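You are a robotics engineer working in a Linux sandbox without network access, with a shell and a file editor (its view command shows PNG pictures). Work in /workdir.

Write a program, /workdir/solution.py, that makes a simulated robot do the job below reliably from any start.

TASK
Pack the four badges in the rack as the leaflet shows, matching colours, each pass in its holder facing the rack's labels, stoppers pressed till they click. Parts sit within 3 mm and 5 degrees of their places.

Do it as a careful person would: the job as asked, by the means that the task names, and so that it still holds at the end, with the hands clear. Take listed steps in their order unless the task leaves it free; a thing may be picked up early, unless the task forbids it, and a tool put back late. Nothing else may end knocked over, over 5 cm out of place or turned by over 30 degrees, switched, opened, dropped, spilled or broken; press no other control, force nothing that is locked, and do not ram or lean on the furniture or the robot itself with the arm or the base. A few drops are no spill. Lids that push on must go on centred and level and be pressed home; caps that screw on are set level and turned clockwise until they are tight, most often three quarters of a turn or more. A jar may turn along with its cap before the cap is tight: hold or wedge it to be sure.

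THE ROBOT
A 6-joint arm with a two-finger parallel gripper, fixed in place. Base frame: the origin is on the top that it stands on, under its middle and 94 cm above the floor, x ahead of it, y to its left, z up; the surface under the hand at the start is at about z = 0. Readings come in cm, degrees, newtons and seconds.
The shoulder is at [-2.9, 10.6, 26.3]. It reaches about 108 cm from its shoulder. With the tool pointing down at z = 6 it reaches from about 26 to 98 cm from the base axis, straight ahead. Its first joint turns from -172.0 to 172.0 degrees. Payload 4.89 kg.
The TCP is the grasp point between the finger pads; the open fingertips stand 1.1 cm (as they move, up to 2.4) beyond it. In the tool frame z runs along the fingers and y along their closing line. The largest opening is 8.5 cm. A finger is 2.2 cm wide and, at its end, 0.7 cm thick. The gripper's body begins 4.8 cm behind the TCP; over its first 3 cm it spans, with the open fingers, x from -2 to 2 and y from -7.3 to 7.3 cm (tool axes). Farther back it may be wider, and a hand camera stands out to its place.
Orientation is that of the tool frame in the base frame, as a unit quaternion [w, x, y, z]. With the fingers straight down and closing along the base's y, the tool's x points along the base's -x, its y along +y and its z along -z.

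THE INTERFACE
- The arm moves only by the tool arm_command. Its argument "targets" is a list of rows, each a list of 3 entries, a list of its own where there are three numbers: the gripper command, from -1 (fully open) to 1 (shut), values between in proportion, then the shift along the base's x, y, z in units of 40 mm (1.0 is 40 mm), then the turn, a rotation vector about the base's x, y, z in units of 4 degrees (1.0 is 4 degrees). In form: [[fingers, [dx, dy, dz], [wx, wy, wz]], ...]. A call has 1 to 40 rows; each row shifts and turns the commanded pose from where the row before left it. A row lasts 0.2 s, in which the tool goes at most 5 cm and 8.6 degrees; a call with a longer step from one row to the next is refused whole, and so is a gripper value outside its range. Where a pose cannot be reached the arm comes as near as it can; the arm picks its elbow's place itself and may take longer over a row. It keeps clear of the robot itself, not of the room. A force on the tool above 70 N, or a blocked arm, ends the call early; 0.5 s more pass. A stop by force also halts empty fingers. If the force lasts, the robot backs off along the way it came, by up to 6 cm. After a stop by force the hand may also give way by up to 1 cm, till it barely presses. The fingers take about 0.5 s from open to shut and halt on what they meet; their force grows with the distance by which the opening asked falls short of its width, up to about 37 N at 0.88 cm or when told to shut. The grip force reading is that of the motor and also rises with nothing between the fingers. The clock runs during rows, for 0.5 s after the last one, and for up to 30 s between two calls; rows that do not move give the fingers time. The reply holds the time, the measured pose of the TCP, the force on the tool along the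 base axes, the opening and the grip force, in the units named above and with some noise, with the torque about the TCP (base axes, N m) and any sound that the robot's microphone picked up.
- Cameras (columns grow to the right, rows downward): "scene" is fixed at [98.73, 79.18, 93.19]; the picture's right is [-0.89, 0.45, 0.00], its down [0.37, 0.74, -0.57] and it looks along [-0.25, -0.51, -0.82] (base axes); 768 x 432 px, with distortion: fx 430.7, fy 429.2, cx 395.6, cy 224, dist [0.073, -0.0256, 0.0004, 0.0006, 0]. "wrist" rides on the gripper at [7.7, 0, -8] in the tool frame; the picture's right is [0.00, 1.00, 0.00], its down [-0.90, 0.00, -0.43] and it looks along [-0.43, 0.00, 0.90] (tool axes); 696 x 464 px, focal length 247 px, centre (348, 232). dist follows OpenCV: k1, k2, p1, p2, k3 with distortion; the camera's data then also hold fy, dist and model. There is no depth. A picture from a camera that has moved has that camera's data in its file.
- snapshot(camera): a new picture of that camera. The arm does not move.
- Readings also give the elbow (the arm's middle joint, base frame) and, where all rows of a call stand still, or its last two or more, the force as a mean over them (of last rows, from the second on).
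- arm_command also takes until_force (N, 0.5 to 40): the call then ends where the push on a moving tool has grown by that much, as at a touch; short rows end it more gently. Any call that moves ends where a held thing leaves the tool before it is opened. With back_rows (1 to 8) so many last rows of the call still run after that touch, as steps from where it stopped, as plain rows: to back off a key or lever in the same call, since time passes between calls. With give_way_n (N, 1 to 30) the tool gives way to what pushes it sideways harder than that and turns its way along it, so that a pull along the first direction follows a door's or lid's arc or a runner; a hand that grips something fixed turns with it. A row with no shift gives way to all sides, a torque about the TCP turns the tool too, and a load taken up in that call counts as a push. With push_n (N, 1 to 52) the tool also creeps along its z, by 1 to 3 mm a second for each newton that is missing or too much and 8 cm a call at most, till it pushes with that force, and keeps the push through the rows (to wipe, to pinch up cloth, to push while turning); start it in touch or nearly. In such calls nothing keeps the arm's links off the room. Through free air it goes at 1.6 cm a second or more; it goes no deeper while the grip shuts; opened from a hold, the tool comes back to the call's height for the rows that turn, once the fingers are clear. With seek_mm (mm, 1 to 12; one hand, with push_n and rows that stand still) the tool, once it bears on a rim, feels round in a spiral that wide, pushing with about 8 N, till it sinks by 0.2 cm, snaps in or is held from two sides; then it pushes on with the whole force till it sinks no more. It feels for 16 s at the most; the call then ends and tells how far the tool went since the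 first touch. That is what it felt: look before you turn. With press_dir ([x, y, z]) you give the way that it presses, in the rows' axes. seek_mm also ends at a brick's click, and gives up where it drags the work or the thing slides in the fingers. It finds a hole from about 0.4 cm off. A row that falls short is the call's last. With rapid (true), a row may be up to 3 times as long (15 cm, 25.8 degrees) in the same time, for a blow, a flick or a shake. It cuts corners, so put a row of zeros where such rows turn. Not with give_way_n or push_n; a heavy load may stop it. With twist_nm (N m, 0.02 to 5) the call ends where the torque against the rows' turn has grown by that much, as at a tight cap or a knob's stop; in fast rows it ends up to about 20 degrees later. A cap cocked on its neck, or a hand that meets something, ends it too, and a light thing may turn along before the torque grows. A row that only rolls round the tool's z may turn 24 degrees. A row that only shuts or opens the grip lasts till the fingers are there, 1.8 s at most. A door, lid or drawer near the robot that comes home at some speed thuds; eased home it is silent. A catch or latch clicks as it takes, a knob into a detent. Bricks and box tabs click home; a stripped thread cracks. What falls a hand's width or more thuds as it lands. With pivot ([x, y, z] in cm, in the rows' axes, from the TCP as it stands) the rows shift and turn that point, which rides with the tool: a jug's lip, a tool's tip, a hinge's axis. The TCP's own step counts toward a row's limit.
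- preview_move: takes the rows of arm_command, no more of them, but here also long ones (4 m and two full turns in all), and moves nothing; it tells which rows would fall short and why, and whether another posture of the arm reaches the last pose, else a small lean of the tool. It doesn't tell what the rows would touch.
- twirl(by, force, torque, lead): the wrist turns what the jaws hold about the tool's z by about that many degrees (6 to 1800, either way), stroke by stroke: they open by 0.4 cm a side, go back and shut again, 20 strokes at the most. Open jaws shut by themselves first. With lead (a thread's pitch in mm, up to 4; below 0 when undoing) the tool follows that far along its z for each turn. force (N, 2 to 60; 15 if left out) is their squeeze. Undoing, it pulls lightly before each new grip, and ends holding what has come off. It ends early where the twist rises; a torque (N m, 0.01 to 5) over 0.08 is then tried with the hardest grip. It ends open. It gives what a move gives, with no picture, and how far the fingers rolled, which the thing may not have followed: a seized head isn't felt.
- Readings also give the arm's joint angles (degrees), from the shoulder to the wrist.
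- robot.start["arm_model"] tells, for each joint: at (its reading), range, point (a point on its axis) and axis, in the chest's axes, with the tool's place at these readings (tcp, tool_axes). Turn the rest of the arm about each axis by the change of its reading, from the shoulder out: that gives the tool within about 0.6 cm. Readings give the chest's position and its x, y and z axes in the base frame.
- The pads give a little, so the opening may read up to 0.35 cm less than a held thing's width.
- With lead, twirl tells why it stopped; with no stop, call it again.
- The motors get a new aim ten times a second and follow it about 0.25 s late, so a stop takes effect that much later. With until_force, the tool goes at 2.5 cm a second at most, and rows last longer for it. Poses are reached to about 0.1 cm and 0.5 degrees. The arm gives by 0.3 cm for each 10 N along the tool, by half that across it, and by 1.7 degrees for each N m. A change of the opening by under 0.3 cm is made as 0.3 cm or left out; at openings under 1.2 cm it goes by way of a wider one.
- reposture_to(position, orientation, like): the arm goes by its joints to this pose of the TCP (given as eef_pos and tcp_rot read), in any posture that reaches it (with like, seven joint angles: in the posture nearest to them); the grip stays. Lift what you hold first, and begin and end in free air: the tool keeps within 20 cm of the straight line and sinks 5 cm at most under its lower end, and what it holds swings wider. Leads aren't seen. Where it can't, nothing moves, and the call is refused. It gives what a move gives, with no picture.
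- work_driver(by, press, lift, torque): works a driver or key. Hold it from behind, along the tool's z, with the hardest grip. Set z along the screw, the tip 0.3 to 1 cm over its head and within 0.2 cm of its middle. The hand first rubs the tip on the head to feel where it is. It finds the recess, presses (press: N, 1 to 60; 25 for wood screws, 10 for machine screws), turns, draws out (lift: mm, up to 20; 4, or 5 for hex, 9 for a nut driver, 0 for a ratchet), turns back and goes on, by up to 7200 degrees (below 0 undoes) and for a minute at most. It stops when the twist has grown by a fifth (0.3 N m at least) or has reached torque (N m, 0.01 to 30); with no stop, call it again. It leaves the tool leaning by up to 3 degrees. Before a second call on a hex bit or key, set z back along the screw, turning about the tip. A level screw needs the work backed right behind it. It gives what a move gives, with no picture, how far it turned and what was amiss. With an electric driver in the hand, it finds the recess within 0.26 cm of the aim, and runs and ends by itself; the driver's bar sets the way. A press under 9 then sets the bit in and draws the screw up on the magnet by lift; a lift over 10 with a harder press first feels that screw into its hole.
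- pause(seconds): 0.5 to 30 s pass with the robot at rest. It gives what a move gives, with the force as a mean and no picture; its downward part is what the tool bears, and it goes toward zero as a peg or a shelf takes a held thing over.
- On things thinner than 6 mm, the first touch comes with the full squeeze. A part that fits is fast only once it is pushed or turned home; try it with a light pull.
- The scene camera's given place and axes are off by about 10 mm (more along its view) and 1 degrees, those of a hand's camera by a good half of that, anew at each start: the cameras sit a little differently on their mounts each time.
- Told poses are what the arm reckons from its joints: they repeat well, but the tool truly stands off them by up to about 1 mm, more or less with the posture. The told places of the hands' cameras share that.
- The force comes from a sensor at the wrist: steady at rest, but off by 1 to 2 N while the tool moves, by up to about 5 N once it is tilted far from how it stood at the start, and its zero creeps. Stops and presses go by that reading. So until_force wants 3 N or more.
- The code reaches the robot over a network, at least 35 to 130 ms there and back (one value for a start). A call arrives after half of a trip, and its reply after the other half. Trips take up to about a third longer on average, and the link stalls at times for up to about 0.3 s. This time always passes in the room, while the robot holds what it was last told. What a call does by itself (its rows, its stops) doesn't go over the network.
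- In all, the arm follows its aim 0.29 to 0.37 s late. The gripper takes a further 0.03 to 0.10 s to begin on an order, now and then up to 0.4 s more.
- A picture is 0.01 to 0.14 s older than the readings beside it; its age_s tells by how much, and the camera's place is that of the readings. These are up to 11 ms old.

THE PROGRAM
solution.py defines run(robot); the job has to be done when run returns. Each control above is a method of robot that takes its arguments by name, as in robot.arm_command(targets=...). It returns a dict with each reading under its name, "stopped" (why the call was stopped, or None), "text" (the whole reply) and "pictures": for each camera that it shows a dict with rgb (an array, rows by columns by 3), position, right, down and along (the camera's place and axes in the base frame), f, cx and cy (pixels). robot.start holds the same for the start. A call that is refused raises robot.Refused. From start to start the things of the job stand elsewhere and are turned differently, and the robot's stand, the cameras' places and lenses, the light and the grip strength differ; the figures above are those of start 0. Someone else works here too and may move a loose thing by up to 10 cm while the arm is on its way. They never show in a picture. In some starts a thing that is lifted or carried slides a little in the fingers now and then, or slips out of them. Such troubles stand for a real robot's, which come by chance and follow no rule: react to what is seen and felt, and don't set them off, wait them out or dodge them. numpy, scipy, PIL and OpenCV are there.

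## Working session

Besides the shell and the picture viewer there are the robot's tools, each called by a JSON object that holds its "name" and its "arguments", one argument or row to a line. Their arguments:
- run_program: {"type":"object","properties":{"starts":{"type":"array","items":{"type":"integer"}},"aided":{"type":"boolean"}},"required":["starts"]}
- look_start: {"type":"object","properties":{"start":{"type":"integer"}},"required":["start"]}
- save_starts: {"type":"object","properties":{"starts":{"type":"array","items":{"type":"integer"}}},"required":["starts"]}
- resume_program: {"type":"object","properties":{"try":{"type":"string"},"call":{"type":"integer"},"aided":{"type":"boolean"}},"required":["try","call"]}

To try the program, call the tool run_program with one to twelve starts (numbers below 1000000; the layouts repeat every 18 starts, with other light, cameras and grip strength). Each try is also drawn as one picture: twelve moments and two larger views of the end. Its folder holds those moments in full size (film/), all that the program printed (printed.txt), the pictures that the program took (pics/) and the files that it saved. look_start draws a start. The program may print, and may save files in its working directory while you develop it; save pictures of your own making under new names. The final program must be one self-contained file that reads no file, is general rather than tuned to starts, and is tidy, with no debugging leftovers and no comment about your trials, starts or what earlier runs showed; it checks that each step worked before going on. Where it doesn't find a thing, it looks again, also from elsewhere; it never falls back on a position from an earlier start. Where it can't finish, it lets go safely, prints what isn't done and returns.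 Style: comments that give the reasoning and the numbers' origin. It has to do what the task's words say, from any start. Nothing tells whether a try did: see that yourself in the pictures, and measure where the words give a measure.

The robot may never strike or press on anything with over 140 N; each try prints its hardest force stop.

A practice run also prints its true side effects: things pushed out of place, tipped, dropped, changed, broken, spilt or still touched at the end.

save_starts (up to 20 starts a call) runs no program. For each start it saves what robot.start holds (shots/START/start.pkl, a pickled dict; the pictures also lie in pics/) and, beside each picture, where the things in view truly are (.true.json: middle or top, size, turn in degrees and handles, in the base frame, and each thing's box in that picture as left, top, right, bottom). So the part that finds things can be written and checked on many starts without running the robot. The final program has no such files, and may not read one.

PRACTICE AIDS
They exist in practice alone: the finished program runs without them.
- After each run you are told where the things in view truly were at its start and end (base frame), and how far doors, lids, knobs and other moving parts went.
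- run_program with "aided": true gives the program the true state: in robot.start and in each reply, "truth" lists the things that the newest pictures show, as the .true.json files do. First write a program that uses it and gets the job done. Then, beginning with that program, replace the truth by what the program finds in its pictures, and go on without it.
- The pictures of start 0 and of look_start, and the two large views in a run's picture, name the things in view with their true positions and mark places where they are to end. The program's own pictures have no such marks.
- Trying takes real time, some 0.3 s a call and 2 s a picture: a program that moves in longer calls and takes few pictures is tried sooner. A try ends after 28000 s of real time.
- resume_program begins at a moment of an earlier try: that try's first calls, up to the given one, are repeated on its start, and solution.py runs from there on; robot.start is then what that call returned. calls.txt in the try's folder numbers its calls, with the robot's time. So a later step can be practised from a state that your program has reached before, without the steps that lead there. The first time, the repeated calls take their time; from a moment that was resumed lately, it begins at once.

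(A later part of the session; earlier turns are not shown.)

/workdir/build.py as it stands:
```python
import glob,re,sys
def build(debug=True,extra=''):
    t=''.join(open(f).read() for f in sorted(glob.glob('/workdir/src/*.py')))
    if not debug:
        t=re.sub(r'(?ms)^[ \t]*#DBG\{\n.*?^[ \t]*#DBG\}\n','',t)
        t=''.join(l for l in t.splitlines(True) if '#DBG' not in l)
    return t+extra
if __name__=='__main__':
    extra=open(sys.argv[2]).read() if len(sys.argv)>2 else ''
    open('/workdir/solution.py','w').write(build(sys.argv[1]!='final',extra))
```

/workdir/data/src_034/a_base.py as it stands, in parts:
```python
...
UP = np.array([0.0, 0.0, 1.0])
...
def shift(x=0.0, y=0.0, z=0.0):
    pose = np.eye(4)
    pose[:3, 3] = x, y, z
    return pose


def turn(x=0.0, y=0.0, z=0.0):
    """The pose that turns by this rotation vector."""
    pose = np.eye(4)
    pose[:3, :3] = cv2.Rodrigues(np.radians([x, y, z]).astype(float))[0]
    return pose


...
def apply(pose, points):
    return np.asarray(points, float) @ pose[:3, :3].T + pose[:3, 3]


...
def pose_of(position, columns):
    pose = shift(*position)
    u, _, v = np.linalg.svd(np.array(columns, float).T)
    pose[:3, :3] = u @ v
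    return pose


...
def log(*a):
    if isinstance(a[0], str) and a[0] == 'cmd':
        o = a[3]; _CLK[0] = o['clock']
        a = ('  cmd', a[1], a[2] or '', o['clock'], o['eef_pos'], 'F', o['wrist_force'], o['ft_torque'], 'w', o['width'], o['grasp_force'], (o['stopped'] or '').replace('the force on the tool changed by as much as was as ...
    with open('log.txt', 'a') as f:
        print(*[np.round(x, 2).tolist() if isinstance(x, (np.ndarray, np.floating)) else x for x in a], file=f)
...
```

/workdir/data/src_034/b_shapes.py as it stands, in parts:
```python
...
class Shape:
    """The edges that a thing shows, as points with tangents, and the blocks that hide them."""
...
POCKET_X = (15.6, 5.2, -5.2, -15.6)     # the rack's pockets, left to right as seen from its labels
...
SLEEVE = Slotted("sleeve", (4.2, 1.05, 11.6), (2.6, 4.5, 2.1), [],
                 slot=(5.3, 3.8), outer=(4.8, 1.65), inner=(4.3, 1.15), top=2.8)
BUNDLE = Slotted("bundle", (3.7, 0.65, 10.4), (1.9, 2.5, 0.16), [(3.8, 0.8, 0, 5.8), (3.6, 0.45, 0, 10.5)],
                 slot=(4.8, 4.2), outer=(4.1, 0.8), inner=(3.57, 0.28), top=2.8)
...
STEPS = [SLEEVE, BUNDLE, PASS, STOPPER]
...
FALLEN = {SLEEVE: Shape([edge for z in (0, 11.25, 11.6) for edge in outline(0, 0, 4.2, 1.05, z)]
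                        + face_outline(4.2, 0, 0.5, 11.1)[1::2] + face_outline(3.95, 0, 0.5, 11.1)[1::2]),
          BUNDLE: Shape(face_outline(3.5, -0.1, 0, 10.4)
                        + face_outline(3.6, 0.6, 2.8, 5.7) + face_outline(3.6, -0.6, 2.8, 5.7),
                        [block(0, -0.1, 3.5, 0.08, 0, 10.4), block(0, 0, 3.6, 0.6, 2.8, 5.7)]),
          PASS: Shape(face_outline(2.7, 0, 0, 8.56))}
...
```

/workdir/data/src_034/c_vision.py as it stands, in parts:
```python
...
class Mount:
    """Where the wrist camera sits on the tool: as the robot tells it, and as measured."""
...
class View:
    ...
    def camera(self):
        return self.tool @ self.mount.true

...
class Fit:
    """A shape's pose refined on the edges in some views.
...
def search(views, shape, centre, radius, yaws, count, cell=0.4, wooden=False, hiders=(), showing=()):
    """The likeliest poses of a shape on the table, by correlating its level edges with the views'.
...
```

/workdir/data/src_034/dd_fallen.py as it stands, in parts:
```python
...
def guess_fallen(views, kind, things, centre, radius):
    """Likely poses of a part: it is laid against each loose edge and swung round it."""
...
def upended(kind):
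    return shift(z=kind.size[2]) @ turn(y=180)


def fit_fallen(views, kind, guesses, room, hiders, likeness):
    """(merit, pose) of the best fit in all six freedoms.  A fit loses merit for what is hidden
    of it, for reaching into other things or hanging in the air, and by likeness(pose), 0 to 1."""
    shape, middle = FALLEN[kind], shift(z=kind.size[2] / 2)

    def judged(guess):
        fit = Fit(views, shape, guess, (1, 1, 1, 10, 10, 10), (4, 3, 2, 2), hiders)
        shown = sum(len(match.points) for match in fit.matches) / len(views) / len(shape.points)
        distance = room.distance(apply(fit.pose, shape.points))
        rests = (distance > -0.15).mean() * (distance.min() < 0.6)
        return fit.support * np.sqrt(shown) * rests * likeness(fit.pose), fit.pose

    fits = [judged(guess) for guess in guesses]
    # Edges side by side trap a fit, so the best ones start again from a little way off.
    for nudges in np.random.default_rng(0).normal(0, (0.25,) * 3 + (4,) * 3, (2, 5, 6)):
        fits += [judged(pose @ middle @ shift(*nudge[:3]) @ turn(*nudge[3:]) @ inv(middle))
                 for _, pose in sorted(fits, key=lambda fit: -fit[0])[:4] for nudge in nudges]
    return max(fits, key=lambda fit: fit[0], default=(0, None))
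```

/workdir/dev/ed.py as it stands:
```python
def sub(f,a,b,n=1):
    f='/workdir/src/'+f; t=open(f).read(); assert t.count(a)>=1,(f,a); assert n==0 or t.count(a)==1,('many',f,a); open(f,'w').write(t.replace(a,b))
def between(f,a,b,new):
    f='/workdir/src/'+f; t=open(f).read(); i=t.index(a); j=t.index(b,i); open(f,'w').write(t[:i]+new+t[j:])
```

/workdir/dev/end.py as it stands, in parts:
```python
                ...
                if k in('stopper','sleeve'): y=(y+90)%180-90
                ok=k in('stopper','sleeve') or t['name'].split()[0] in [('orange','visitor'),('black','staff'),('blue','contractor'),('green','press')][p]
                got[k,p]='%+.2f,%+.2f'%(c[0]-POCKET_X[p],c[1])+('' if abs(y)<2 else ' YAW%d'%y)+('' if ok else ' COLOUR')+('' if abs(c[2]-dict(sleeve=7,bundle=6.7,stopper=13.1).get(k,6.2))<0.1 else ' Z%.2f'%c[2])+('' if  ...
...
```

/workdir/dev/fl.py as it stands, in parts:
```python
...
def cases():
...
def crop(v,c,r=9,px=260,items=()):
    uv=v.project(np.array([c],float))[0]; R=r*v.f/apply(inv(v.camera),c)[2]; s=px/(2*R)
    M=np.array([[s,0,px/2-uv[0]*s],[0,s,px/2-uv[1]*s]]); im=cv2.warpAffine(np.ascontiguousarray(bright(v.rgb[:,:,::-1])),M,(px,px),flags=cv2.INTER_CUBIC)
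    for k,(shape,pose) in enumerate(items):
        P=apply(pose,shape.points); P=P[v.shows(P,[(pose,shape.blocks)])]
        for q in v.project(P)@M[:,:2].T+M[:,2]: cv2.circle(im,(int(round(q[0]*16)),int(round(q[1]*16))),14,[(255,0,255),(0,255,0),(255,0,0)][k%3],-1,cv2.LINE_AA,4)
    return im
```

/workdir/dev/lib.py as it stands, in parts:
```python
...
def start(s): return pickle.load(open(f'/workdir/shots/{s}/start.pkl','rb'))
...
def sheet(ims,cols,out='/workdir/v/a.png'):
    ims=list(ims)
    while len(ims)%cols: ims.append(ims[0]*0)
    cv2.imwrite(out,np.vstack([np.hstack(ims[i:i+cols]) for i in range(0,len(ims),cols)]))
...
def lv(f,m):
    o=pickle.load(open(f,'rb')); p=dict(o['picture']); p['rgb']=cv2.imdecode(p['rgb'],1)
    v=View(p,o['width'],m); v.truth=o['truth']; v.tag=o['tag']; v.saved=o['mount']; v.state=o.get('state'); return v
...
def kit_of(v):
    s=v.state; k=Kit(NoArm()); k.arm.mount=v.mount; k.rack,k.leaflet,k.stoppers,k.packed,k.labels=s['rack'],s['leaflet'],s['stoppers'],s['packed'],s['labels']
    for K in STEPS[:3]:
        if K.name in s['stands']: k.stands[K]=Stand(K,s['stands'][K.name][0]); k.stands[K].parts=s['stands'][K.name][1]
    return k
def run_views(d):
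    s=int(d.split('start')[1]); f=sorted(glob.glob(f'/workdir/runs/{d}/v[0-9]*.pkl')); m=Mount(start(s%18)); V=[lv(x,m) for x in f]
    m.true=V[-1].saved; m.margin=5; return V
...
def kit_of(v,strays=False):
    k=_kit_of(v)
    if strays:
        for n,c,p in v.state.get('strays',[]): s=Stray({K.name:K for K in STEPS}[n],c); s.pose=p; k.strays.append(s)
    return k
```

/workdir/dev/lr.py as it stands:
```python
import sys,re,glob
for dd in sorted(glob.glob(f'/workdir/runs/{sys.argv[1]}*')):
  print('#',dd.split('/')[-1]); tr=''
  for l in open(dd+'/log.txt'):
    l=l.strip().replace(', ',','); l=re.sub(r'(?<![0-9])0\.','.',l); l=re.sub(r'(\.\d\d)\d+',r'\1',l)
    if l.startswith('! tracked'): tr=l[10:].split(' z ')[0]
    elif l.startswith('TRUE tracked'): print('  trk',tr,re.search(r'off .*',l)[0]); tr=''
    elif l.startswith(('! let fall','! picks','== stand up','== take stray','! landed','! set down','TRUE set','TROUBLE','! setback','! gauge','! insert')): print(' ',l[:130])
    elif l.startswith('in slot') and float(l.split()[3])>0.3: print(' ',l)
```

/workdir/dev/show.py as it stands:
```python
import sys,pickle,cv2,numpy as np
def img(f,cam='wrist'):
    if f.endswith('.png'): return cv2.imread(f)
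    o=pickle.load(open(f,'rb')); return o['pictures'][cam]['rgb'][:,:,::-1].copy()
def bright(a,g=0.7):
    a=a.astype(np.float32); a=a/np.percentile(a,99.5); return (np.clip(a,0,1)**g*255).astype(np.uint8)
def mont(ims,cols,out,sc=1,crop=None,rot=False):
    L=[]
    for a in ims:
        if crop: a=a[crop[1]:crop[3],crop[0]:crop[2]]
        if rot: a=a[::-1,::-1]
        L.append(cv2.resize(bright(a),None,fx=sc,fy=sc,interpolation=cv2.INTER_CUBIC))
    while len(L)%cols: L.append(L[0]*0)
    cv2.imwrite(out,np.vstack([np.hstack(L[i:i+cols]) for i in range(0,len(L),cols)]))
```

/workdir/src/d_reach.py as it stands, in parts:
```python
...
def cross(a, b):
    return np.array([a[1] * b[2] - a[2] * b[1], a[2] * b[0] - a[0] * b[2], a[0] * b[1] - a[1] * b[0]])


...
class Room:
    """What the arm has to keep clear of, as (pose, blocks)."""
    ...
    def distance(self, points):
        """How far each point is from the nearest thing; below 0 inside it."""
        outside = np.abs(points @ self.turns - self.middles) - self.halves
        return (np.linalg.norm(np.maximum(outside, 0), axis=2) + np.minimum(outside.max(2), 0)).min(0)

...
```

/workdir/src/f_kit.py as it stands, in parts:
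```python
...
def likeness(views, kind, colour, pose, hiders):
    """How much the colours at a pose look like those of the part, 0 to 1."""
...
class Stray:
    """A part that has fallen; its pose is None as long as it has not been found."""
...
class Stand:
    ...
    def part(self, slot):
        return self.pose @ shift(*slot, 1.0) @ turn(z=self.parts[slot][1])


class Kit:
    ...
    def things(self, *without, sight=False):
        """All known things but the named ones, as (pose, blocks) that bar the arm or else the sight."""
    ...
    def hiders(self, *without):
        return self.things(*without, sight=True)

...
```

```bash
cd /workdir; sed -i "s/'! gauge','! insert'/'! gauge','! insert','! onward'/" dev/lr.py; python dev/lr.py 035 | cut -c1-125
```

```text
# 035_start1
  ! let fall at 15 17 [85.97,27.76,27.02]
  trk 5 .6 [96.54,16.65,1.06] off [.07,.04,.04] yaw 179.6 tilt 90 [.0,2.1]
  trk 8 .65 [96.54,16.64,1.09] off [-.07,-.01,.04] yaw -.5 tilt 90 [.0,2.1]
  ! setback a part slipped out of the fingers
  ! picks 21
  ! onward 64 128
  == stand up sleeve [68.94,45.7,1.05] .0 grasp [-.0,-.82,8.39] lean 100.0
  ! set down 0 .28
  TRUE set clear badge sleeve off [-.07,.14,-.02] yaw -.9 tilt 91 [.0,2.4]
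  trk 6 .63 [68.85,39.86,.99] off [-.15,-.11,-.04] yaw -.2 tilt 90 [.0,2.1]
  trk 10 .6 [68.84,39.83,1.05] off [-.16,-.05,-.07] yaw .1 tilt 90 [.0,2.1]
  ! picks 58
  == stand up sleeve [60.94,39.86,.0] 1.0 grasp [-.0,-1.04,9.16] lean 60.0
  ! set down 0 .1
  TRUE set clear badge sleeve off [.0,.11,-.1] yaw -.9 tilt 0 [.0,11.7]
  trk 6 .49 [60.95,40.02,5.85] off [-.12,-.05,-.04] yaw -.2 tilt 0 [.0,11.6]
  trk 10 .58 [60.9,39.9,5.76] off [-.0,-.01,.04] yaw 1.2 tilt 0 [.0,11.6]
  == take stray sleeve pocket 3 lean .0
  ! let fall at 5 11 [78.74,4.68,27.16]
  in slot? (5.3,3.8) .34 1 .5
  trk 6 .58 [75.23,-.37,5.77] off [.08,-.05,.03] yaw 177.9 tilt 0 [.0,11.6]
  trk 10 .56 [75.18,-.26,5.9] off [-.0,.12,-.1] yaw -1.1 tilt 0 [.0,11.6]
  ! setback a part slipped out of the fingers
  == take stray sleeve pocket 2 lean .0
  ! let fall at 7 11 [82.1,.07,26.54]
  trk 6 .61 [80.68,1.27,4.21] off [-.01,-.25,-.27] yaw 179.2 tilt 71 [.0,7.8]
  trk 10 .55 [80.69,1.22,4.13] off [.02,-.17,-.21] yaw 179.3 tilt 71 [.0,7.8]
  ! setback a part slipped out of the fingers
  ! picks 58
  == stand up sleeve [57.19,-4.2,.0] 1.0 grasp [.0,1.04,9.16] lean 60.0
  ! set down 0 .19
  TRUE set clear badge sleeve off [-.02,.14,-.19] yaw 178.0 tilt 1 [.0,11.7]
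  trk 6 .49 [57.35,-4.21,6.07] off [.03,.1,-.27] yaw 179.4 tilt 0 [.0,11.6]
  trk 10 .52 [57.33,-4.23,6.05] off [.0,.1,-.25] yaw 179.1 tilt 0 [.0,11.6]
  == take stray sleeve pocket 1 lean .0
  TROUBLE test over
# 035_start10
  ! let fall at 2 14 [67.78,-5.01,26.69]
  trk 6 .59 [63.13,-8.75,7.98] off [.03,-.03,-.28] yaw 1.8 tilt 17 [1.0,14.5]
  trk 10 .57 [63.21,-8.71,7.89] off [-.06,.11,-.18] yaw 178.7 tilt 17 [1.0,14.5]
  ! setback a part slipped out of the fingers
  == take stray sleeve pocket 3 lean .0
  ! let fall at 2 5 [74.95,-4.93,26.26]
  trk 6 .52 [67.24,-17.09,5.2] off [.15,-.11,-.01] yaw -179.0 tilt 90 [1.0,9.6]
  trk 10 .47 [67.27,-17.11,5.29] off [.06,-.11,-.02] yaw 180.0 tilt 90 [1.0,9.6]
  ! setback a part slipped out of the fingers
  ! picks 12
  ! onward 30 136
  ! landed -1.0 2.2 [-.08,-.1,.0]
  in slot? (-5.3,-3.8) .34 1 1
  trk 6 .48 [70.31,-20.59,7.05] off [.01,.01,-.15] yaw -1.8 tilt 8 [1.0,12.8]
  trk 10 .46 [70.32,-20.63,7.07] off [-.03,.0,-.17] yaw -.7 tilt 8 [1.0,12.8]
  ! setback the fingers landed on something
  == take stray sleeve pocket 0 lean .0
  trk 6 .33 [63.27,-17.12,6.69] off [-.46,-2.9,.09] yaw 124.1 tilt 90 [1.0,9.4]
  trk 10 .28 [63.23,-17.12,6.6] off [-.45,-2.91,-.01] yaw 124.1 tilt 90 [1.0,9.4]
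  trk 21 .28 [41.94,-5.13,7.54] off [13.34,-21.64,-8.2] yaw 38.8 tilt 90 [1.0,9.4]
  trk 6 .29 [77.25,3.73,6.05] off [.57,-3.0,-.39] yaw 47.4 tilt 0 [1.2,12.8]
  trk 10 .26 [66.99,-10.35,3.62] off [-6.53,1.94,-.67] yaw -51.3 tilt 90 [1.0,9.4]
  trk 21 .27 [43.92,-5.25,4.63] off [8.73,-20.71,-10.49] yaw 30.8 tilt 90 [1.0,9.4]
  TROUBLE a sleeve has fallen where it can't be found or gripped
# 035_start2
  ! let fall at 2 5 [89.87,19.4,26.21]
  trk 6 .72 [89.02,12.9,3.49] off [-.03,.08,-.04] yaw -.4 tilt 72 [.0,6.8]
  trk 10 .64 [89.02,12.9,3.45] off [-.02,.04,-.03] yaw -.2 tilt 72 [.0,6.8]
  ! setback a part slipped out of the fingers
  ! picks 42
  == stand up sleeve [68.65,5.05,.0] 1.0 grasp [-.0,-1.04,9.16] lean 60.0
  ! set down 0 .13
  TRUE set clear badge sleeve off [-.07,-.01,-.13] yaw -.2 tilt 1 [.0,11.7]
  trk 6 .54 [68.67,5.13,5.86] off [-.05,-.0,-.05] yaw 1.6 tilt 0 [.0,11.6]
  trk 10 .53 [68.68,5.13,5.9] off [-.04,.01,-.1] yaw 1.3 tilt 0 [.0,11.6]
  == take stray sleeve pocket 0 lean .0
  ! let fall at 2 10 [94.32,11.64,26.5]
  trk 5 .25 [83.29,25.67,4.69] off [2.5,-2.91,-.16] yaw 134.0 tilt 0 [1.2,12.8]
  trk 9 .2 [96.64,-15.05,1.01] off [.04,-.1,-.05] yaw 178.7 tilt 90 [.0,2.1]
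  trk 20 .31 [96.57,-15.03,1.21] off [-.08,-.11,-.01] yaw -1.8 tilt 90 [.0,2.1]
  ! setback a part slipped out of the fingers
  ! landed 1.0 .08 [-.02,.05,.01]
  ! setback the fingers landed on something
  trk 5 .34 [82.84,26.96,7.77] off [-1.21,2.27,-1.18] yaw -58.9 tilt 0 [1.2,12.8]
  trk 9 .27 [82.83,26.97,7.83] off [-1.29,2.25,-1.2] yaw -63.0 tilt 0 [1.2,12.8]
  trk 20 .25 [59.6,-1.31,7.24] off [-17.35,-34.32,-6.32] yaw -87.4 tilt 0 [1.2,12.8]
  trk 5 .32 [96.66,12.0,7.23] off [-12.76,-13.79,-5.15] yaw 150.8 tilt 0 [1.2,12.8]
  trk 8 .29 [91.12,4.93,8.06] off [11.68,-18.52,-.44] yaw 123.6 tilt 90 [.0,2.1]
  trk 19 .32 [96.52,-14.93,1.4] off [-.18,-.29,.04] yaw -.3 tilt 90 [.0,2.1]
  TROUBLE a sleeve has fallen where it can't be found or gripped
# 035_start7
  ! let fall at 2 6 [87.72,21.98,26.12]
  in slot? (5.3,3.8) .59 1 1
  ! setback a part slipped out of the fingers
  ! let fall at 3 11 [91.16,17.03,26.2]
  trk 6 .69 [91.19,16.68,7.03] off [.21,-.01,-.24] yaw -.8 tilt 0 [1.0,12.6]
  trk 10 .72 [91.22,16.67,6.92] off [.19,-.04,-.12] yaw -1.4 tilt 0 [1.0,12.6]
  ! setback a part slipped out of the fingers
  ! picks 6
  == stand up sleeve [71.46,9.34,.0] 1.0 grasp [-.0,-1.08,9.46] lean 40.0
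  ! set down 0 .19
  TRUE set clear badge sleeve off [-.09,.08,-.18] yaw -2.0 tilt 1 [.0,11.7]
  in slot? (5.3,3.8) .34 1 .5
  trk 6 .63 [71.44,9.29,5.98] off [.11,-.02,-.18] yaw 179.8 tilt 0 [.0,11.6]
  trk 10 .61 [71.54,9.31,5.88] off [.05,-.11,-.08] yaw -179.3 tilt 0 [.0,11.6]
  == take stray sleeve pocket 1 lean .0
  ! let fall at 8 18 [86.42,36.15,30.07]
  in slot? (5.3,-3.8) .36 1 .5
  in slot? (5.3,3.8) .36 1 .5
  trk 5 .71 [102.75,34.25,1.16] off [-.1,.06,.12] yaw .5 tilt 90 [.0,2.1]
  trk 8 .76 [102.79,34.27,1.12] off [-.07,.02,.11] yaw .5 tilt 90 [.0,2.1]
  ! setback a part slipped out of the fingers
  ! picks 0
  trk 3 .67 [102.78,34.26,1.17] off [-.07,.07,.12] yaw .1 tilt 90 [.0,2.1]
  trk 6 .75 [102.8,34.27,1.07] off [-.06,-.03,.11] yaw .4 tilt 90 [.0,2.1]
  ! picks 0
  trk 3 .7 [102.76,34.24,1.17] off [-.1,.08,.11] yaw .3 tilt 90 [.0,2.1]
  trk 6 .76 [102.79,34.24,1.07] off [.07,.03,.09] yaw -179.6 tilt 90 [.0,2.1]
  ! picks 0
  TROUBLE a sleeve has fallen where it can't be found or gripped
# 035_start8
  ! let fall at 9 14 [85.59,16.64,27.24]
  trk 6 .54 [84.32,10.66,9.89] off [.04,.03,-.09] yaw -178.1 tilt 0 [4.0,15.6]
  trk 10 .48 [84.32,10.66,9.89] off [.04,.03,-.09] yaw -178.1 tilt 0 [4.0,15.6]
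  ! setback a part slipped out of the fingers
  == take stray sleeve pocket 3 lean .0
  ! let fall at 5 8 [84.01,4.3,26.31]
  trk 6 .57 [73.94,-3.05,3.05] off [.05,.12,-.42] yaw -179.9 tilt 72 [.0,5.5]
  trk 10 .51 [74.06,-2.72,2.97] off [.06,.16,-.04] yaw -179.5 tilt 72 [.0,5.5]
  ! setback a part slipped out of the fingers
  ! picks 70
  == stand up sleeve [73.05,3.98,.0] 1.0 grasp [-.0,-1.04,9.16] lean 60.0
  ! set down 0 .1
  TRUE set clear badge sleeve off [.06,-.19,-.0] yaw -179.1 tilt 2 [.0,11.7]
  trk 6 .36 [75.27,-12.7,6.58] off [-1.2,5.02,-8.55] yaw 83.6 tilt 0 [1.0,12.6]
  trk 10 .3 [75.12,-12.77,4.75] off [-6.89,-6.44,-3.76] yaw -179.6 tilt 0 [1.0,12.6]
  trk 21 .24 [75.76,-11.53,3.23] off [10.67,3.51,-2.73] yaw -1.1 tilt 0 [1.0,12.6]
  trk 6 .29 [74.97,-11.04,3.24] off [-14.86,-2.8,-2.16] yaw -88.2 tilt 0 [.0,11.6]
  trk 10 .24 [75.21,-11.08,3.37] off [-13.85,4.96,4.28] yaw -83.0 tilt 0 [.0,11.6]
  trk 21 .22 [75.22,-11.16,3.39] off [-14.21,4.34,4.03] yaw -83.7 tilt 0 [.0,11.6]
  trk 6 .31 [83.88,14.02,8.34] off [1.32,1.4,-.44] yaw 145.9 tilt 0 [1.2,12.8]
  trk 10 .27 [73.09,3.95,5.93] off [-.01,.04,-.13] yaw -2.3 tilt 0 [.0,11.6]
  trk 21 .22 [74.6,-19.97,3.9] off [-23.63,2.56,3.25] yaw -86.1 tilt 0 [.0,11.6]
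  TROUBLE a sleeve has fallen where it can't be found or gripped
```

```bash
cd /workdir/dev; cat > g1.py <<'E'
from fl import *
def episodes(run):
    """(dir, views, truth of the stray, state) for each track_down"""
    out=[]
    for d in sorted(glob.glob(f'/workdir/runs/{run}*')):
        d=d.split('/')[-1]; cur=None
        for l in open(f'/workdir/runs/{d}/log.txt'):
            if l.startswith('look'):
                w=l.split()
                if w[2]=='track':
                    if cur is None or cur['new']: cur=dict(d=d,kind=w[3],v=[],fits=[],new=False); out.append(cur)
                    cur['v'].append(int(w[1]))
                else: cur=None
            elif l.startswith('! tracked') and cur:
                w=l.split(); n=int(w[2]); vec=[np.array(ast.literal_eval(x)) for x in re.findall(r'\[.*?\]',l)]
                if cur['fits'] and n<=cur['fits'][-1][0]:
                    old=cur; cur=dict(d=d,kind=old['kind'],v=old['v'][-n:],fits=[],new=False); old['v']=old['v'][:-n]; out.append(cur)
                cur['fits'].append((n,float(w[3]),*vec))
    return out
def load(d,idx):
    s=int(d.split('start')[1]); m=Mount(start(s%18)); V=[lv(f'/workdir/runs/{d}/v{i:03d}.pkl',m) for i in idx]; m.true=V[-1].saved; m.margin=5; return V
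def fitpose(e,k=-1):
    n,mer,c,z,y=e['fits'][k]; K={K.name:K for K in STEPS}[e['kind']]; return pose_of(c,[np.cross(y,z),y,z])@shift(z=-K.size[2]/2)
if __name__=='__main__':
    E=episodes('035')
    for i,e in enumerate(E): print(i,e['d'],e['v'][:1],len(e['v']),[(f[0],f[1]) for f in e['fits']])
E
python g1.py
```

```text
0 035_start1 [19] 8 [(5, 0.6), (8, 0.65)]
1 035_start1 [31] 10 [(6, 0.63), (10, 0.6)]
2 035_start1 [44] 10 [(6, 0.49), (10, 0.58)]
3 035_start1 [60] 10 [(6, 0.58), (10, 0.56)]
4 035_start1 [77] 10 [(6, 0.61), (10, 0.55)]
5 035_start1 [91] 10 [(6, 0.49), (10, 0.52)]
6 035_start10 [19] 10 [(6, 0.59), (10, 0.57)]
7 035_start10 [40] 10 [(6, 0.52), (10, 0.47)]
8 035_start10 [52] 10 [(6, 0.48), (10, 0.46)]
9 035_start10 [67] 21 [(6, 0.33), (10, 0.28), (21, 0.28)]
10 035_start10 [88] 21 [(6, 0.29), (10, 0.26), (21, 0.27)]
11 035_start2 [20] 10 [(6, 0.72), (10, 0.64)]
12 035_start2 [34] 10 [(6, 0.54), (10, 0.53)]
13 035_start2 [50] 20 [(5, 0.25), (9, 0.2), (20, 0.31)]
14 035_start2 [82] 20 [(5, 0.34), (9, 0.27), (20, 0.25)]
15 035_start2 [102] 19 [(5, 0.32), (8, 0.29), (19, 0.32)]
16 035_start7 [19] 6 []
17 035_start7 [32] 10 [(6, 0.69), (10, 0.72)]
18 035_start7 [46] 10 [(6, 0.63), (10, 0.61)]
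19 035_start7 [67] 8 [(5, 0.71), (8, 0.76)]
20 035_start7 [76] 6 [(3, 0.67), (6, 0.75)]
21 035_start7 [82] 6 [(3, 0.7), (6, 0.76)]
22 035_start8 [19] 10 [(6, 0.54), (10, 0.48)]
23 035_start8 [40] 10 [(6, 0.57), (10, 0.51)]
24 035_start8 [54] 21 [(6, 0.36), (10, 0.3), (21, 0.24)]
25 035_start8 [79] 21 [(6, 0.29), (10, 0.24), (21, 0.22)]
26 035_start8 [100] 21 [(6, 0.31), (10, 0.27), (21, 0.22)]
```

```bash
cd /workdir/dev; cat > g2.py <<'E'
from g1 import *
E=episodes('035'); ims=[]
T={24:fitpose(E[26],1),13:fitpose(E[13],-1)}
for i,c in ((24,(73.1,3.9,5.8)),(13,(96.6,-15.1,1.1)),(9,(65.8,-16.9,5.2))):
    V=load(E[i]['d'],E[i]['v'][:10] if i==13 else E[i]['v'][:6])
    if i==13: V=V[:3]+V[-3:]
    ims+=[crop(v,c,11,230) for v in V]
    if i in T:
        K=kit_of(V[0]); H=K.hiders()
        for p in (T[i],T[i]@upended(SLEEVE)):
            f=Fit(V,FALLEN[SLEEVE],p,(1,1,1,10,10,10),(4,3,2,2),H); print(i,round(f.support,2),likeness(V,SLEEVE,None,f.pose,H),sum(len(m.points) for m in f.matches)/6/len(FALLEN[SLEEVE].points))
sheet(ims,6)
E
python g2.py
```

```text
24 0.27 1 1.0
24 0.25 0.5 1.0
13 0.62 0.5 0.5588235294117647
13 0.57 1 0.5343137254901961
```

View /workdir/v/a.png

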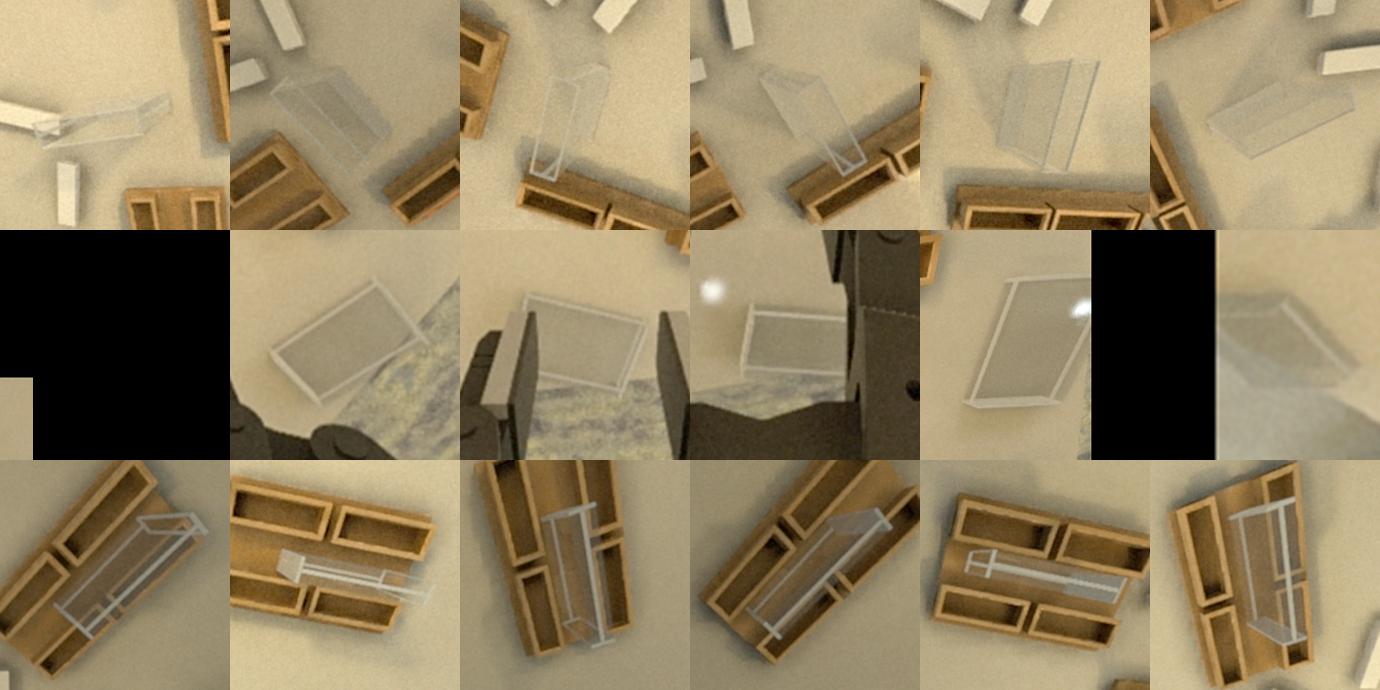

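```bash
cd /workdir/dev; cat > bench.py <<'E'
from g1 import *
import lib,os
KINDS={K.name:K for K in STEPS}
def kname(t): return [k for k in ('stopper','sleeve','bundle','pass') if k in t['name']][0]
def make():
    B=[]
    for run in ('034','035','036','037','038','039'):
        for e in episodes(run):
            n=e['fits'][0][0] if e['fits'] else len(e['v']); V=load(e['d'],e['v'][:n]); K=KINDS[e['kind']]
            if len(V)<3: continue
            kit=kit_of(V[0],True); me=[s for s in kit.strays if s.kind is K and s.pose is None]
            if not me: continue
            room=Room(kit.things()); known=[apply(s.part(sl),(0,0,K.size[2]/2)) for k,s in kit.stands.items() if k is K for sl in s.parts]+[apply(kit.rack,(POCKET_X[k],0,6.7)) for k in range(4) if kit.packed[k]>STEPS.index(K)]+[apply(s.pose,(0,0,K.size[2]/2)) for s in kit.strays if s.pose is not None]
            T={tuple(t['centre']):t for v in V for t in v.truth or [] if kname(t)==K.name and all(np.linalg.norm(np.subtract(t['centre'],c))>1.5 for c in known) and t['centre'][2]>0}
            spot=np.r_[np.mean([v.camera[:2,3] for v in V],0),3]
            if len(T)==1 and not any(b['d']==e['d'] and b['t']['centre']==list(T.values())[0]['centre'] for b in B):
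                t=list(T.values())[0]; B.append(dict(d=e['d'],v=e['v'][:n],more=e['v'][n:n+4],kind=K.name,t=t,spot=spot,colour=me[0].colour))
    for c in cases():
        if c['kind']!='stopper' and len(c['far'])>2:
            col={'visitor':'orange','staff':'black','contractor':'blue','press':'green'}.get(c['name'].split()[0],c['name'].split()[0])
            d=c['d']; tags=[pickle.load(open(f,'rb'))['tag'] for f in sorted(glob.glob(f'/workdir/runs/{d}/v[0-9]*.pkl'))]
            B.append(dict(d=d,v=[i for i,t in enumerate(tags) if t=='far '+c['kind']],more=[i for i,t in enumerate(tags) if t=='near '+c['kind']],kind=c['kind'],t=dict(centre=c['c'].tolist(),yaw=c['yaw'],tilt=c['tilt'],foot_top_z=c['z']),spot=np.r_[c['frm'][:2],3],colour=None if c['kind']=='sleeve' else col))
    pickle.dump(B,open('bench.pkl','wb')); return B
if __name__=='__main__':
    for i,b in enumerate(make()): print(i,b['d'],b['kind'],len(b['v']),len(b['more']),b['t']['centre'],b['t']['tilt'],round(np.linalg.norm(b['spot'][:2]-b['t']['centre'][:2])),end=' | ' if i%2==0 else '\n')
E
python bench.py
```

```text
0 034_start1 sleeve 6 0 [74.4, -11.1, 6.8] 0 0 | 1 034_start1 bundle 5 3 [86.2, 50.5, 3.4] 90 11
2 034_start1 bundle 6 4 [58.0, -14.8, 1.9] 108 3 | 3 034_start1 bundle 6 1 [65.9, -18.5, 3.3] 86 1
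4 034_start1 bundle 6 4 [63.8, -17.4, 3.4] 87 5 | 5 034_start1 bundle 6 4 [63.4, -17.2, 3.3] 85 2
6 034_start1 bundle 6 4 [61.4, -14.6, 3.3] 86 9 | 7 034_start1 bundle 6 4 [70.2, -21.9, 1.7] 106 4
8 034_start2 sleeve 5 0 [97.5, 6.3, 6.8] 0 4 | 9 034_start2 bundle 6 0 [56.1, 66.8, 6.2] 0 1
10 034_start4 sleeve 6 0 [89.2, -21.4, 6.8] 0 1 | 11 034_start4 bundle 5 0 [8.6, -29.8, 6.2] 0 7
12 034_start5 sleeve 6 4 [88.5, -38.1, 4.2] 90 8 | 13 034_start6 sleeve 6 0 [73.0, -14.2, 6.8] 0 0
14 034_start6 bundle 5 0 [72.7, 65.7, 6.2] 0 5 | 15 035_start1 sleeve 5 3 [96.6, 16.7, 1.1] 90 17
16 035_start1 sleeve 6 4 [69.0, 39.9, 1.1] 90 3 | 17 035_start1 sleeve 6 4 [60.9, 39.9, 5.8] 0 1
18 035_start1 sleeve 6 4 [75.3, -0.3, 5.8] 0 6 | 19 035_start1 sleeve 6 4 [80.6, 1.1, 3.9] 71 2
20 035_start1 sleeve 6 4 [57.4, -4.3, 5.8] 0 1 | 21 035_start10 sleeve 6 4 [63.1, -8.7, 7.7] 17 6
22 035_start10 sleeve 6 4 [67.4, -17.1, 5.3] 90 14 | 23 035_start10 sleeve 6 4 [70.3, -20.6, 6.9] 8 1
24 035_start10 sleeve 6 4 [65.8, -16.9, 5.2] 90 2 | 25 035_start2 sleeve 6 4 [89.0, 12.9, 3.4] 72 8
26 035_start2 sleeve 6 4 [68.7, 5.1, 5.8] 0 1 | 27 035_start2 sleeve 5 4 [96.6, -15.1, 1.1] 90 26
28 035_start7 sleeve 6 0 [88.0, 15.2, 6.8] 0 8 | 29 035_start7 sleeve 6 4 [91.3, 16.5, 6.8] 0 2
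30 035_start7 sleeve 6 4 [71.5, 9.2, 5.8] 0 1 | 31 035_start7 sleeve 5 3 [102.9, 34.2, 1.1] 90 19
32 035_start8 sleeve 6 4 [84.3, 10.7, 9.8] 0 7 | 33 035_start8 sleeve 6 4 [74.0, -2.7, 2.8] 72 12
34 035_start8 sleeve 6 4 [73.1, 3.9, 5.8] 0 1 | 35 033_start36 sleeve 3 4 [91.4, -1.0, 1.1] 90.0 16
36 033_start36 bundle 3 4 [99.1, 25.0, 0.6] 90.0 22 | 37 033_start36 pass 3 4 [65.0, 42.4, 5.9] 27.0 7
38 033_start37 sleeve 3 4 [81.5, -4.4, 2.2] 90.0 12 | 39 033_start37 bundle 3 4 [72.4, 49.6, 0.6] 90.0 18
40 033_start39 sleeve 3 4 [62.2, -36.4, 2.3] 90.0 14 | 41 033_start39 bundle 3 4 [68.5, -3.9, 4.4] 35.0 8
42 033_start39 pass 3 4 [63.9, -4.2, 5.1] 16.0 7 | 43 033_start40 sleeve 3 4 [59.6, -10.7, 1.1] 90.0 10
44 033_start42 bundle 3 4 [64.5, 45.9, 0.6] 90.0 13 | 45 033_start42 pass 3 4 [55.2, 35.0, 5.2] 14.0 5
46 033_start47 bundle 3 4 [70.3, -39.1, 3.7] 90.0 7 | 47 033_start47 pass 3 4 [77.2, -30.9, 5.2] 12.0 4
48 033_start48 bundle 3 4 [41.0, 73.2, 7.0] 19.0 7 | 49 033_start50 bundle 3 4 [52.1, 46.1, 2.3] 67.0 5
50 033_start50 pass 3 4 [47.2, 41.7, 3.4] 102.0 7 | 
```

```bash
cd /workdir/dev; cat f6.py; cat > br.py <<'E'
# python br.py [ids|kind] : runs the detector on the benchmark
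from bench import *
import multiprocessing as mp
B=pickle.load(open('bench.pkl','rb'))
def setup(b):
    V=load(b['d'],b['v']+(b['more'] if b['d'].startswith('033') else [])); kit=kit_of(V[0],True); return V,KINDS[b['kind']],kit
def one(i):
    cv2.setNumThreads(1); b=B[i]; V,K,kit=setup(b); t0=time.time(); things,hiders=kit.things() if kit.strays else (kit.strays.append(Stray(K,None)) or kit.things()),kit.hiders()
    G=guess_fallen(V,K,things,b['spot'],28)
    F=fit_fallen(V,K,G,Room(things),hiders,lambda p:likeness(V,K,b['colour'],p,hiders),*EXTRA(kit))
    F=F if isinstance(F,list) else [F]
    E=[(m,np.linalg.norm(apply(p,(0,0,K.size[2]/2))-b['t']['centre']),p) for m,p in F if p is not None]
    good=max([e for e in E if e[1]<0.7],key=lambda e:e[0],default=(0,9,None)); bad=max([e[0] for e in E if e[1]>=0.7],default=0)
    return i,good[0],bad,good[1],good[2],time.time()-t0
EXTRA=lambda kit:()
if __name__=='__main__':
    ids=[i for i,b in enumerate(B) if len(sys.argv)<2 or b['kind'] in sys.argv[1:] or str(i) in sys.argv[1:]]
    with mp.Pool(2) as P: R=P.map(one,ids,1)
    old=pickle.load(open('true.pkl','rb')) if os.path.exists('true.pkl') else {}
    for i,g,bad,e,p,t in R:
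        if p is not None and g>old.get(i,(0,))[0]: old[i]=(g,p)
    pickle.dump(old,open('true.pkl','wb'))
    print(' '.join(f"{i}{B[i]['kind'][0]}:{g*100:.0f}/{bad*100:.0f}{'' if g>bad else '*'}" for i,g,bad,e,p,t in R)); print('wrong',sum(r[1]<=r[2] for r in R),'of',len(R),'time',np.mean([r[-1] for r in R]).round(1))
E
python - <<'E'
from ed import *
sub('dd_fallen.py','    return max(fits, key=lambda fit: fit[0], default=(0, None))','    return sorted(fits, key=lambda fit: -fit[0])')
E
time python br.py
```

```text
from fl import *
KINDS={k.name:k for k in STEPS}
C=[c for c in cases() if c['kind'] in sys.argv[2]]; ims=[]
for c in C:
    V=sum((c[w] for w in sys.argv[1].split('+')),[]); kit=kit_of(V[0]); t=time.time(); K=KINDS[c['kind']]
    col={'ora':'orange','pre':'green','sta':'black'}.get(c['name'][:3]); H=kit.hiders(*range(4))
    G=guess_fallen(V,K,kit.things(),c['frm'] if 'far' in sys.argv[1] else c['c'],25)
    m,p=fit_fallen(V,K,G,kit.room(),H,lambda p:likeness(V,K,col,p,H))
    print(c['d'][9:],c['kind'],len(V),'%.0fs'%(time.time()-t),'err %.2f mer %.2f like %.2f tilt %.0f/%.0f'%(np.linalg.norm(apply(p,(0,0,K.size[2]/2))-c['c']),m,likeness(V,K,col,p,H),np.degrees(np.arccos(p[2,2])),c['tilt']),'low %.2f'%apply(p,FALLEN[K].points)[:,2].min(),'front up %.1f vote %.1f'%(p[2,1],facing(V,K,p,H)) if col else '',round(yaw_of(p)),c['yaw'])
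    if np.linalg.norm(apply(p,(0,0,K.size[2]/2))-c['c'])>2:
        ims+=[crop(v,apply(p,(0,0,K.size[2]/2)),px=220,items=[(FALLEN[K],p)]) for v in V[:3]]
sheet(ims,9,'/workdir/v/%s.png'%sys.argv[1])
0s:59/40 1b:49/27 2b:46/25 3b:47/25 4b:45/27 5b:44/28 6b:44/40 7b:43/20 8s:52/36 9b:41/29 10s:61/33 11b:41/35 12s:64/36 13s:64/41 14b:36/20 15s:60/47 16s:60/43 17s:0/36* 18s:58/40 19s:61/51 20s:0/35* 21s:59/33 22s:52/39 23s:48/27 24s:0/33* 25s:72/47 26s:54/32 27s:19/22* 28s:69/38 29s:69/42 30s:63/34 31s:71/54 32s:54/30 33s:57/38 34s:23/36* 35s:76/45 36b:46/30 37p:62/54 38s:56/40 39b:43/23 40s:42/29 41b:29/30* 42p:0/50* 43s:60/52 44b:50/20 45p:25/58* 46b:30/15 47p:37/29 48b:29/22 49b:41/24 50p:69/27
wrong 8 of 51 time 14.5
real	6m15.429s
user	12m7.339s
sys	0m10.250s
```

```bash
cd /workdir/dev; cat > g3.py <<'E'
from br import *
def show(i):
    b=B[i]; V,K,kit=setup(b); kit.strays.append(Stray(K,None)); things,hiders=kit.things(),kit.hiders()
    F=fit_fallen(V,K,guess_fallen(V,K,things,b['spot'],28),Room(things),hiders,lambda p:likeness(V,K,b['colour'],p,hiders))
    m,p=F[0]; print(i,round(m,2),apply(p,(0,0,K.size[2]/2))-b['t']['centre'],p[:3,2],b['t'],likeness(V,K,b['colour'],p,hiders))
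    return [crop(v,b['t']['centre'],9,230,[(FALLEN[K],p)]) for v in V[-6:]]
with mp.Pool(2) as P: sheet(sum(P.map(show,[int(a) for a in sys.argv[1:]]),[]),6)
E
python g3.py 42 45 41 47
```

```text
45 0.58 [-14.11  -2.49   3.15] [-0.25  0.06 -0.97] {'centre': [55.2, 35.0, 5.2], 'yaw': 46.0, 'tilt': 14.0, 'foot_top_z': [1.0, 9.4]} 0.8747334425127335
47 0.37 [-0.01 -0.17  0.22] [-0.19  0.15 -0.97] {'centre': [77.2, -30.9, 5.2], 'yaw': 52.0, 'tilt': 12.0, 'foot_top_z': [1.0, 9.4]} 0.7375435076312424
42 0.5 [ 0.29 -1.64  1.7 ] [-0.05 -1.   -0.02] {'centre': [63.9, -4.2, 5.1], 'yaw': 90.0, 'tilt': 16.0, 'foot_top_z': [1.0, 9.2]} 0.9387991014055683
41 0.3 [-0.77 -0.05  0.8 ] [-0.47  0.02  0.88] {'centre': [68.5, -3.9, 4.4], 'yaw': 87.0, 'tilt': 35.0, 'foot_top_z': [-0.2, 9.0]} 0.8787522950532821
```

View /workdir/v/a.png

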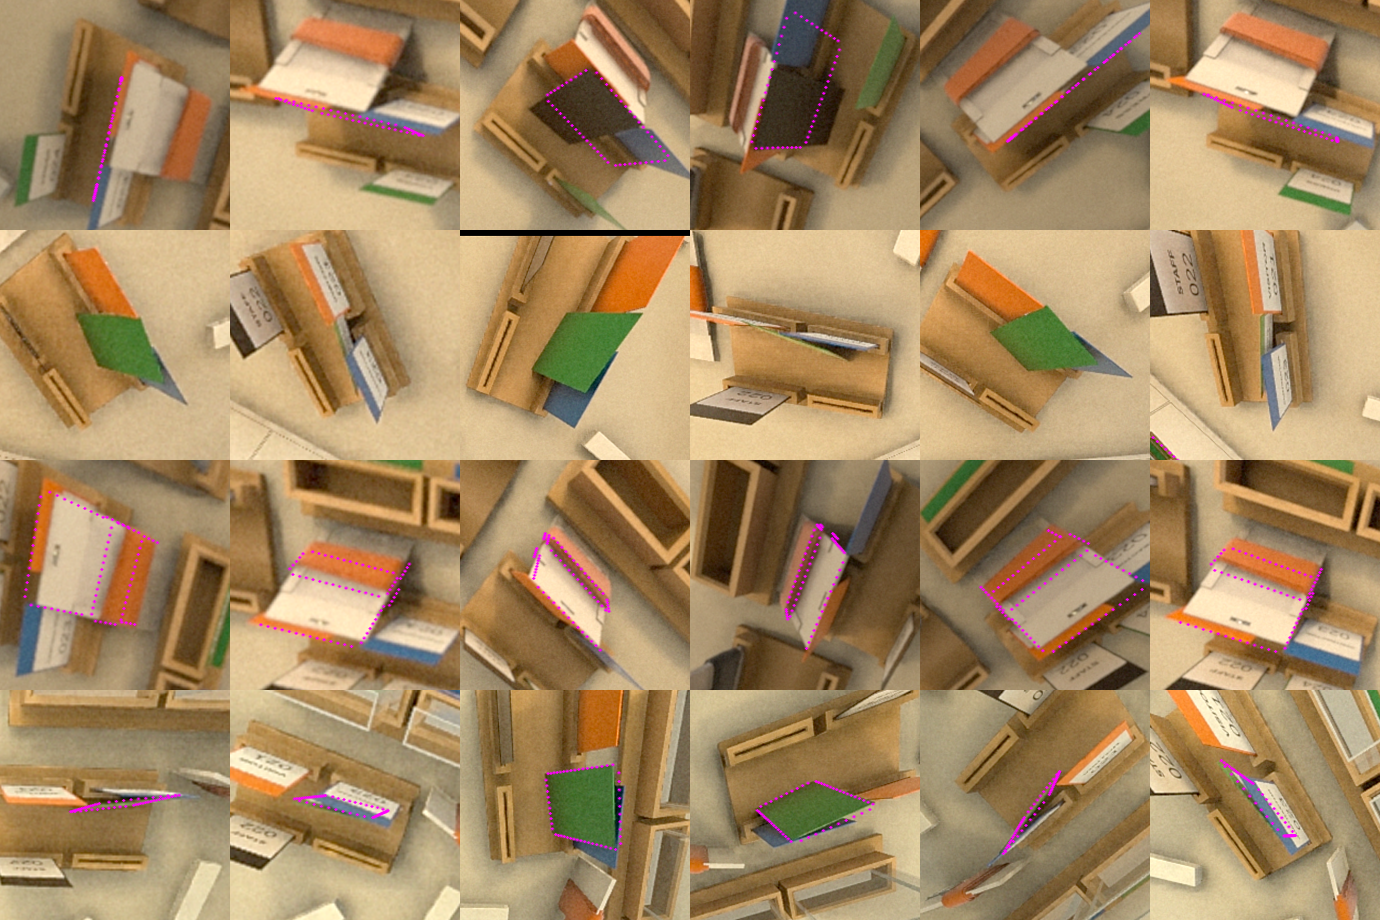

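```bash
cd /workdir/dev; cat > bc.py <<'E'
# caches raw fits per benchmark case
from br import *
def lying(shape,rest):
    s=Shape.__new__(Shape); s.points=apply(rest,shape.points); s.tangents=(shape.tangents@rest[:3,:3].T).round(6); return s
def raw(i):
    cv2.setNumThreads(1); b=B[i]; V,K,kit=setup(b); kit.strays.append(Stray(K,None)); things,hiders=kit.things(),kit.hiders(); room=Room(things)
    G=guess_fallen(V,K,things,b['spot'],28); n=len(G); t0=time.time()
    rests=[shift(0,K.size[2]/2,K.size[1]+0.001)@turn(x=90)]+[np.eye(4)]*(K is SLEEVE)
    for r in rests:
        S=[p@r for _,p in search(V,lying(FALLEN[K],r),b['spot'],28,range(0,360 if K is BUNDLE else 180,5),20,0.35,hiders=hiders)]
        S=[p for p in S if (room.distance(apply(p,FALLEN[K].points)+0.3*UP)>0.1).mean()>0.9][:5]
        G+=S+[p@upended(K) for p in S]
    t1=time.time()-t0; out=[]
    for j,g in enumerate(G):
        f=Fit(V,FALLEN[K],g,(1,1,1,10,10,10),(4,3,2,2),hiders); out.append((f.pose,f.support,sum(len(m.points) for m in f.matches)/len(V)/len(FALLEN[K].points),j>=n))
    e=[np.linalg.norm(apply(o[0],(0,0,K.size[2]/2))-b['t']['centre']) for o in out]
    a=max([o[1] for o,x in zip(out,e) if x<0.7 and not o[3]],default=0); c=max([o[1] for o,x in zip(out,e) if x<0.7 and o[3]],default=0)
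    print(f"{i}{b['kind'][0]}:{a*100:.0f}/{c*100:.0f}",end=' ',flush=True)
    return out
if __name__=='__main__':
    with mp.Pool(2) as P: pickle.dump(P.map(raw,range(len(B)),1),open('raw.pkl','wb'))
E
time python bc.py
```

```text
1b:72/0 2b:67/0 0s:62/0 3b:70/0 4b:71/0 5b:66/0 6b:70/0 7b:74/0 8s:61/0 9b:70/0 11b:64/0 10s:66/0 12s:63/0 13s:62/0 14b:66/0 15s:63/61 16s:60/56 17s:0/51 18s:52/64 19s:56/0 20s:0/49 21s:68/0 22s:63/0 23s:48/0 24s:0/0 26s:55/0 25s:71/0 27s:64/72 28s:66/0 29s:63/0 30s:62/60 31s:74/61 32s:51/0 33s:59/0 34s:23/23 35s:76/58 36b:69/70 37p:77/0 39b:62/62 38s:47/0 41b:53/0 40s:41/0 42p:0/0 44b:72/67 43s:64/56 45p:58/0 47p:67/0 46b:49/0 48b:60/0 49b:65/0 50p:92/0 
real	4m17.378s
user	8m9.491s
sys	0m10.359s
```

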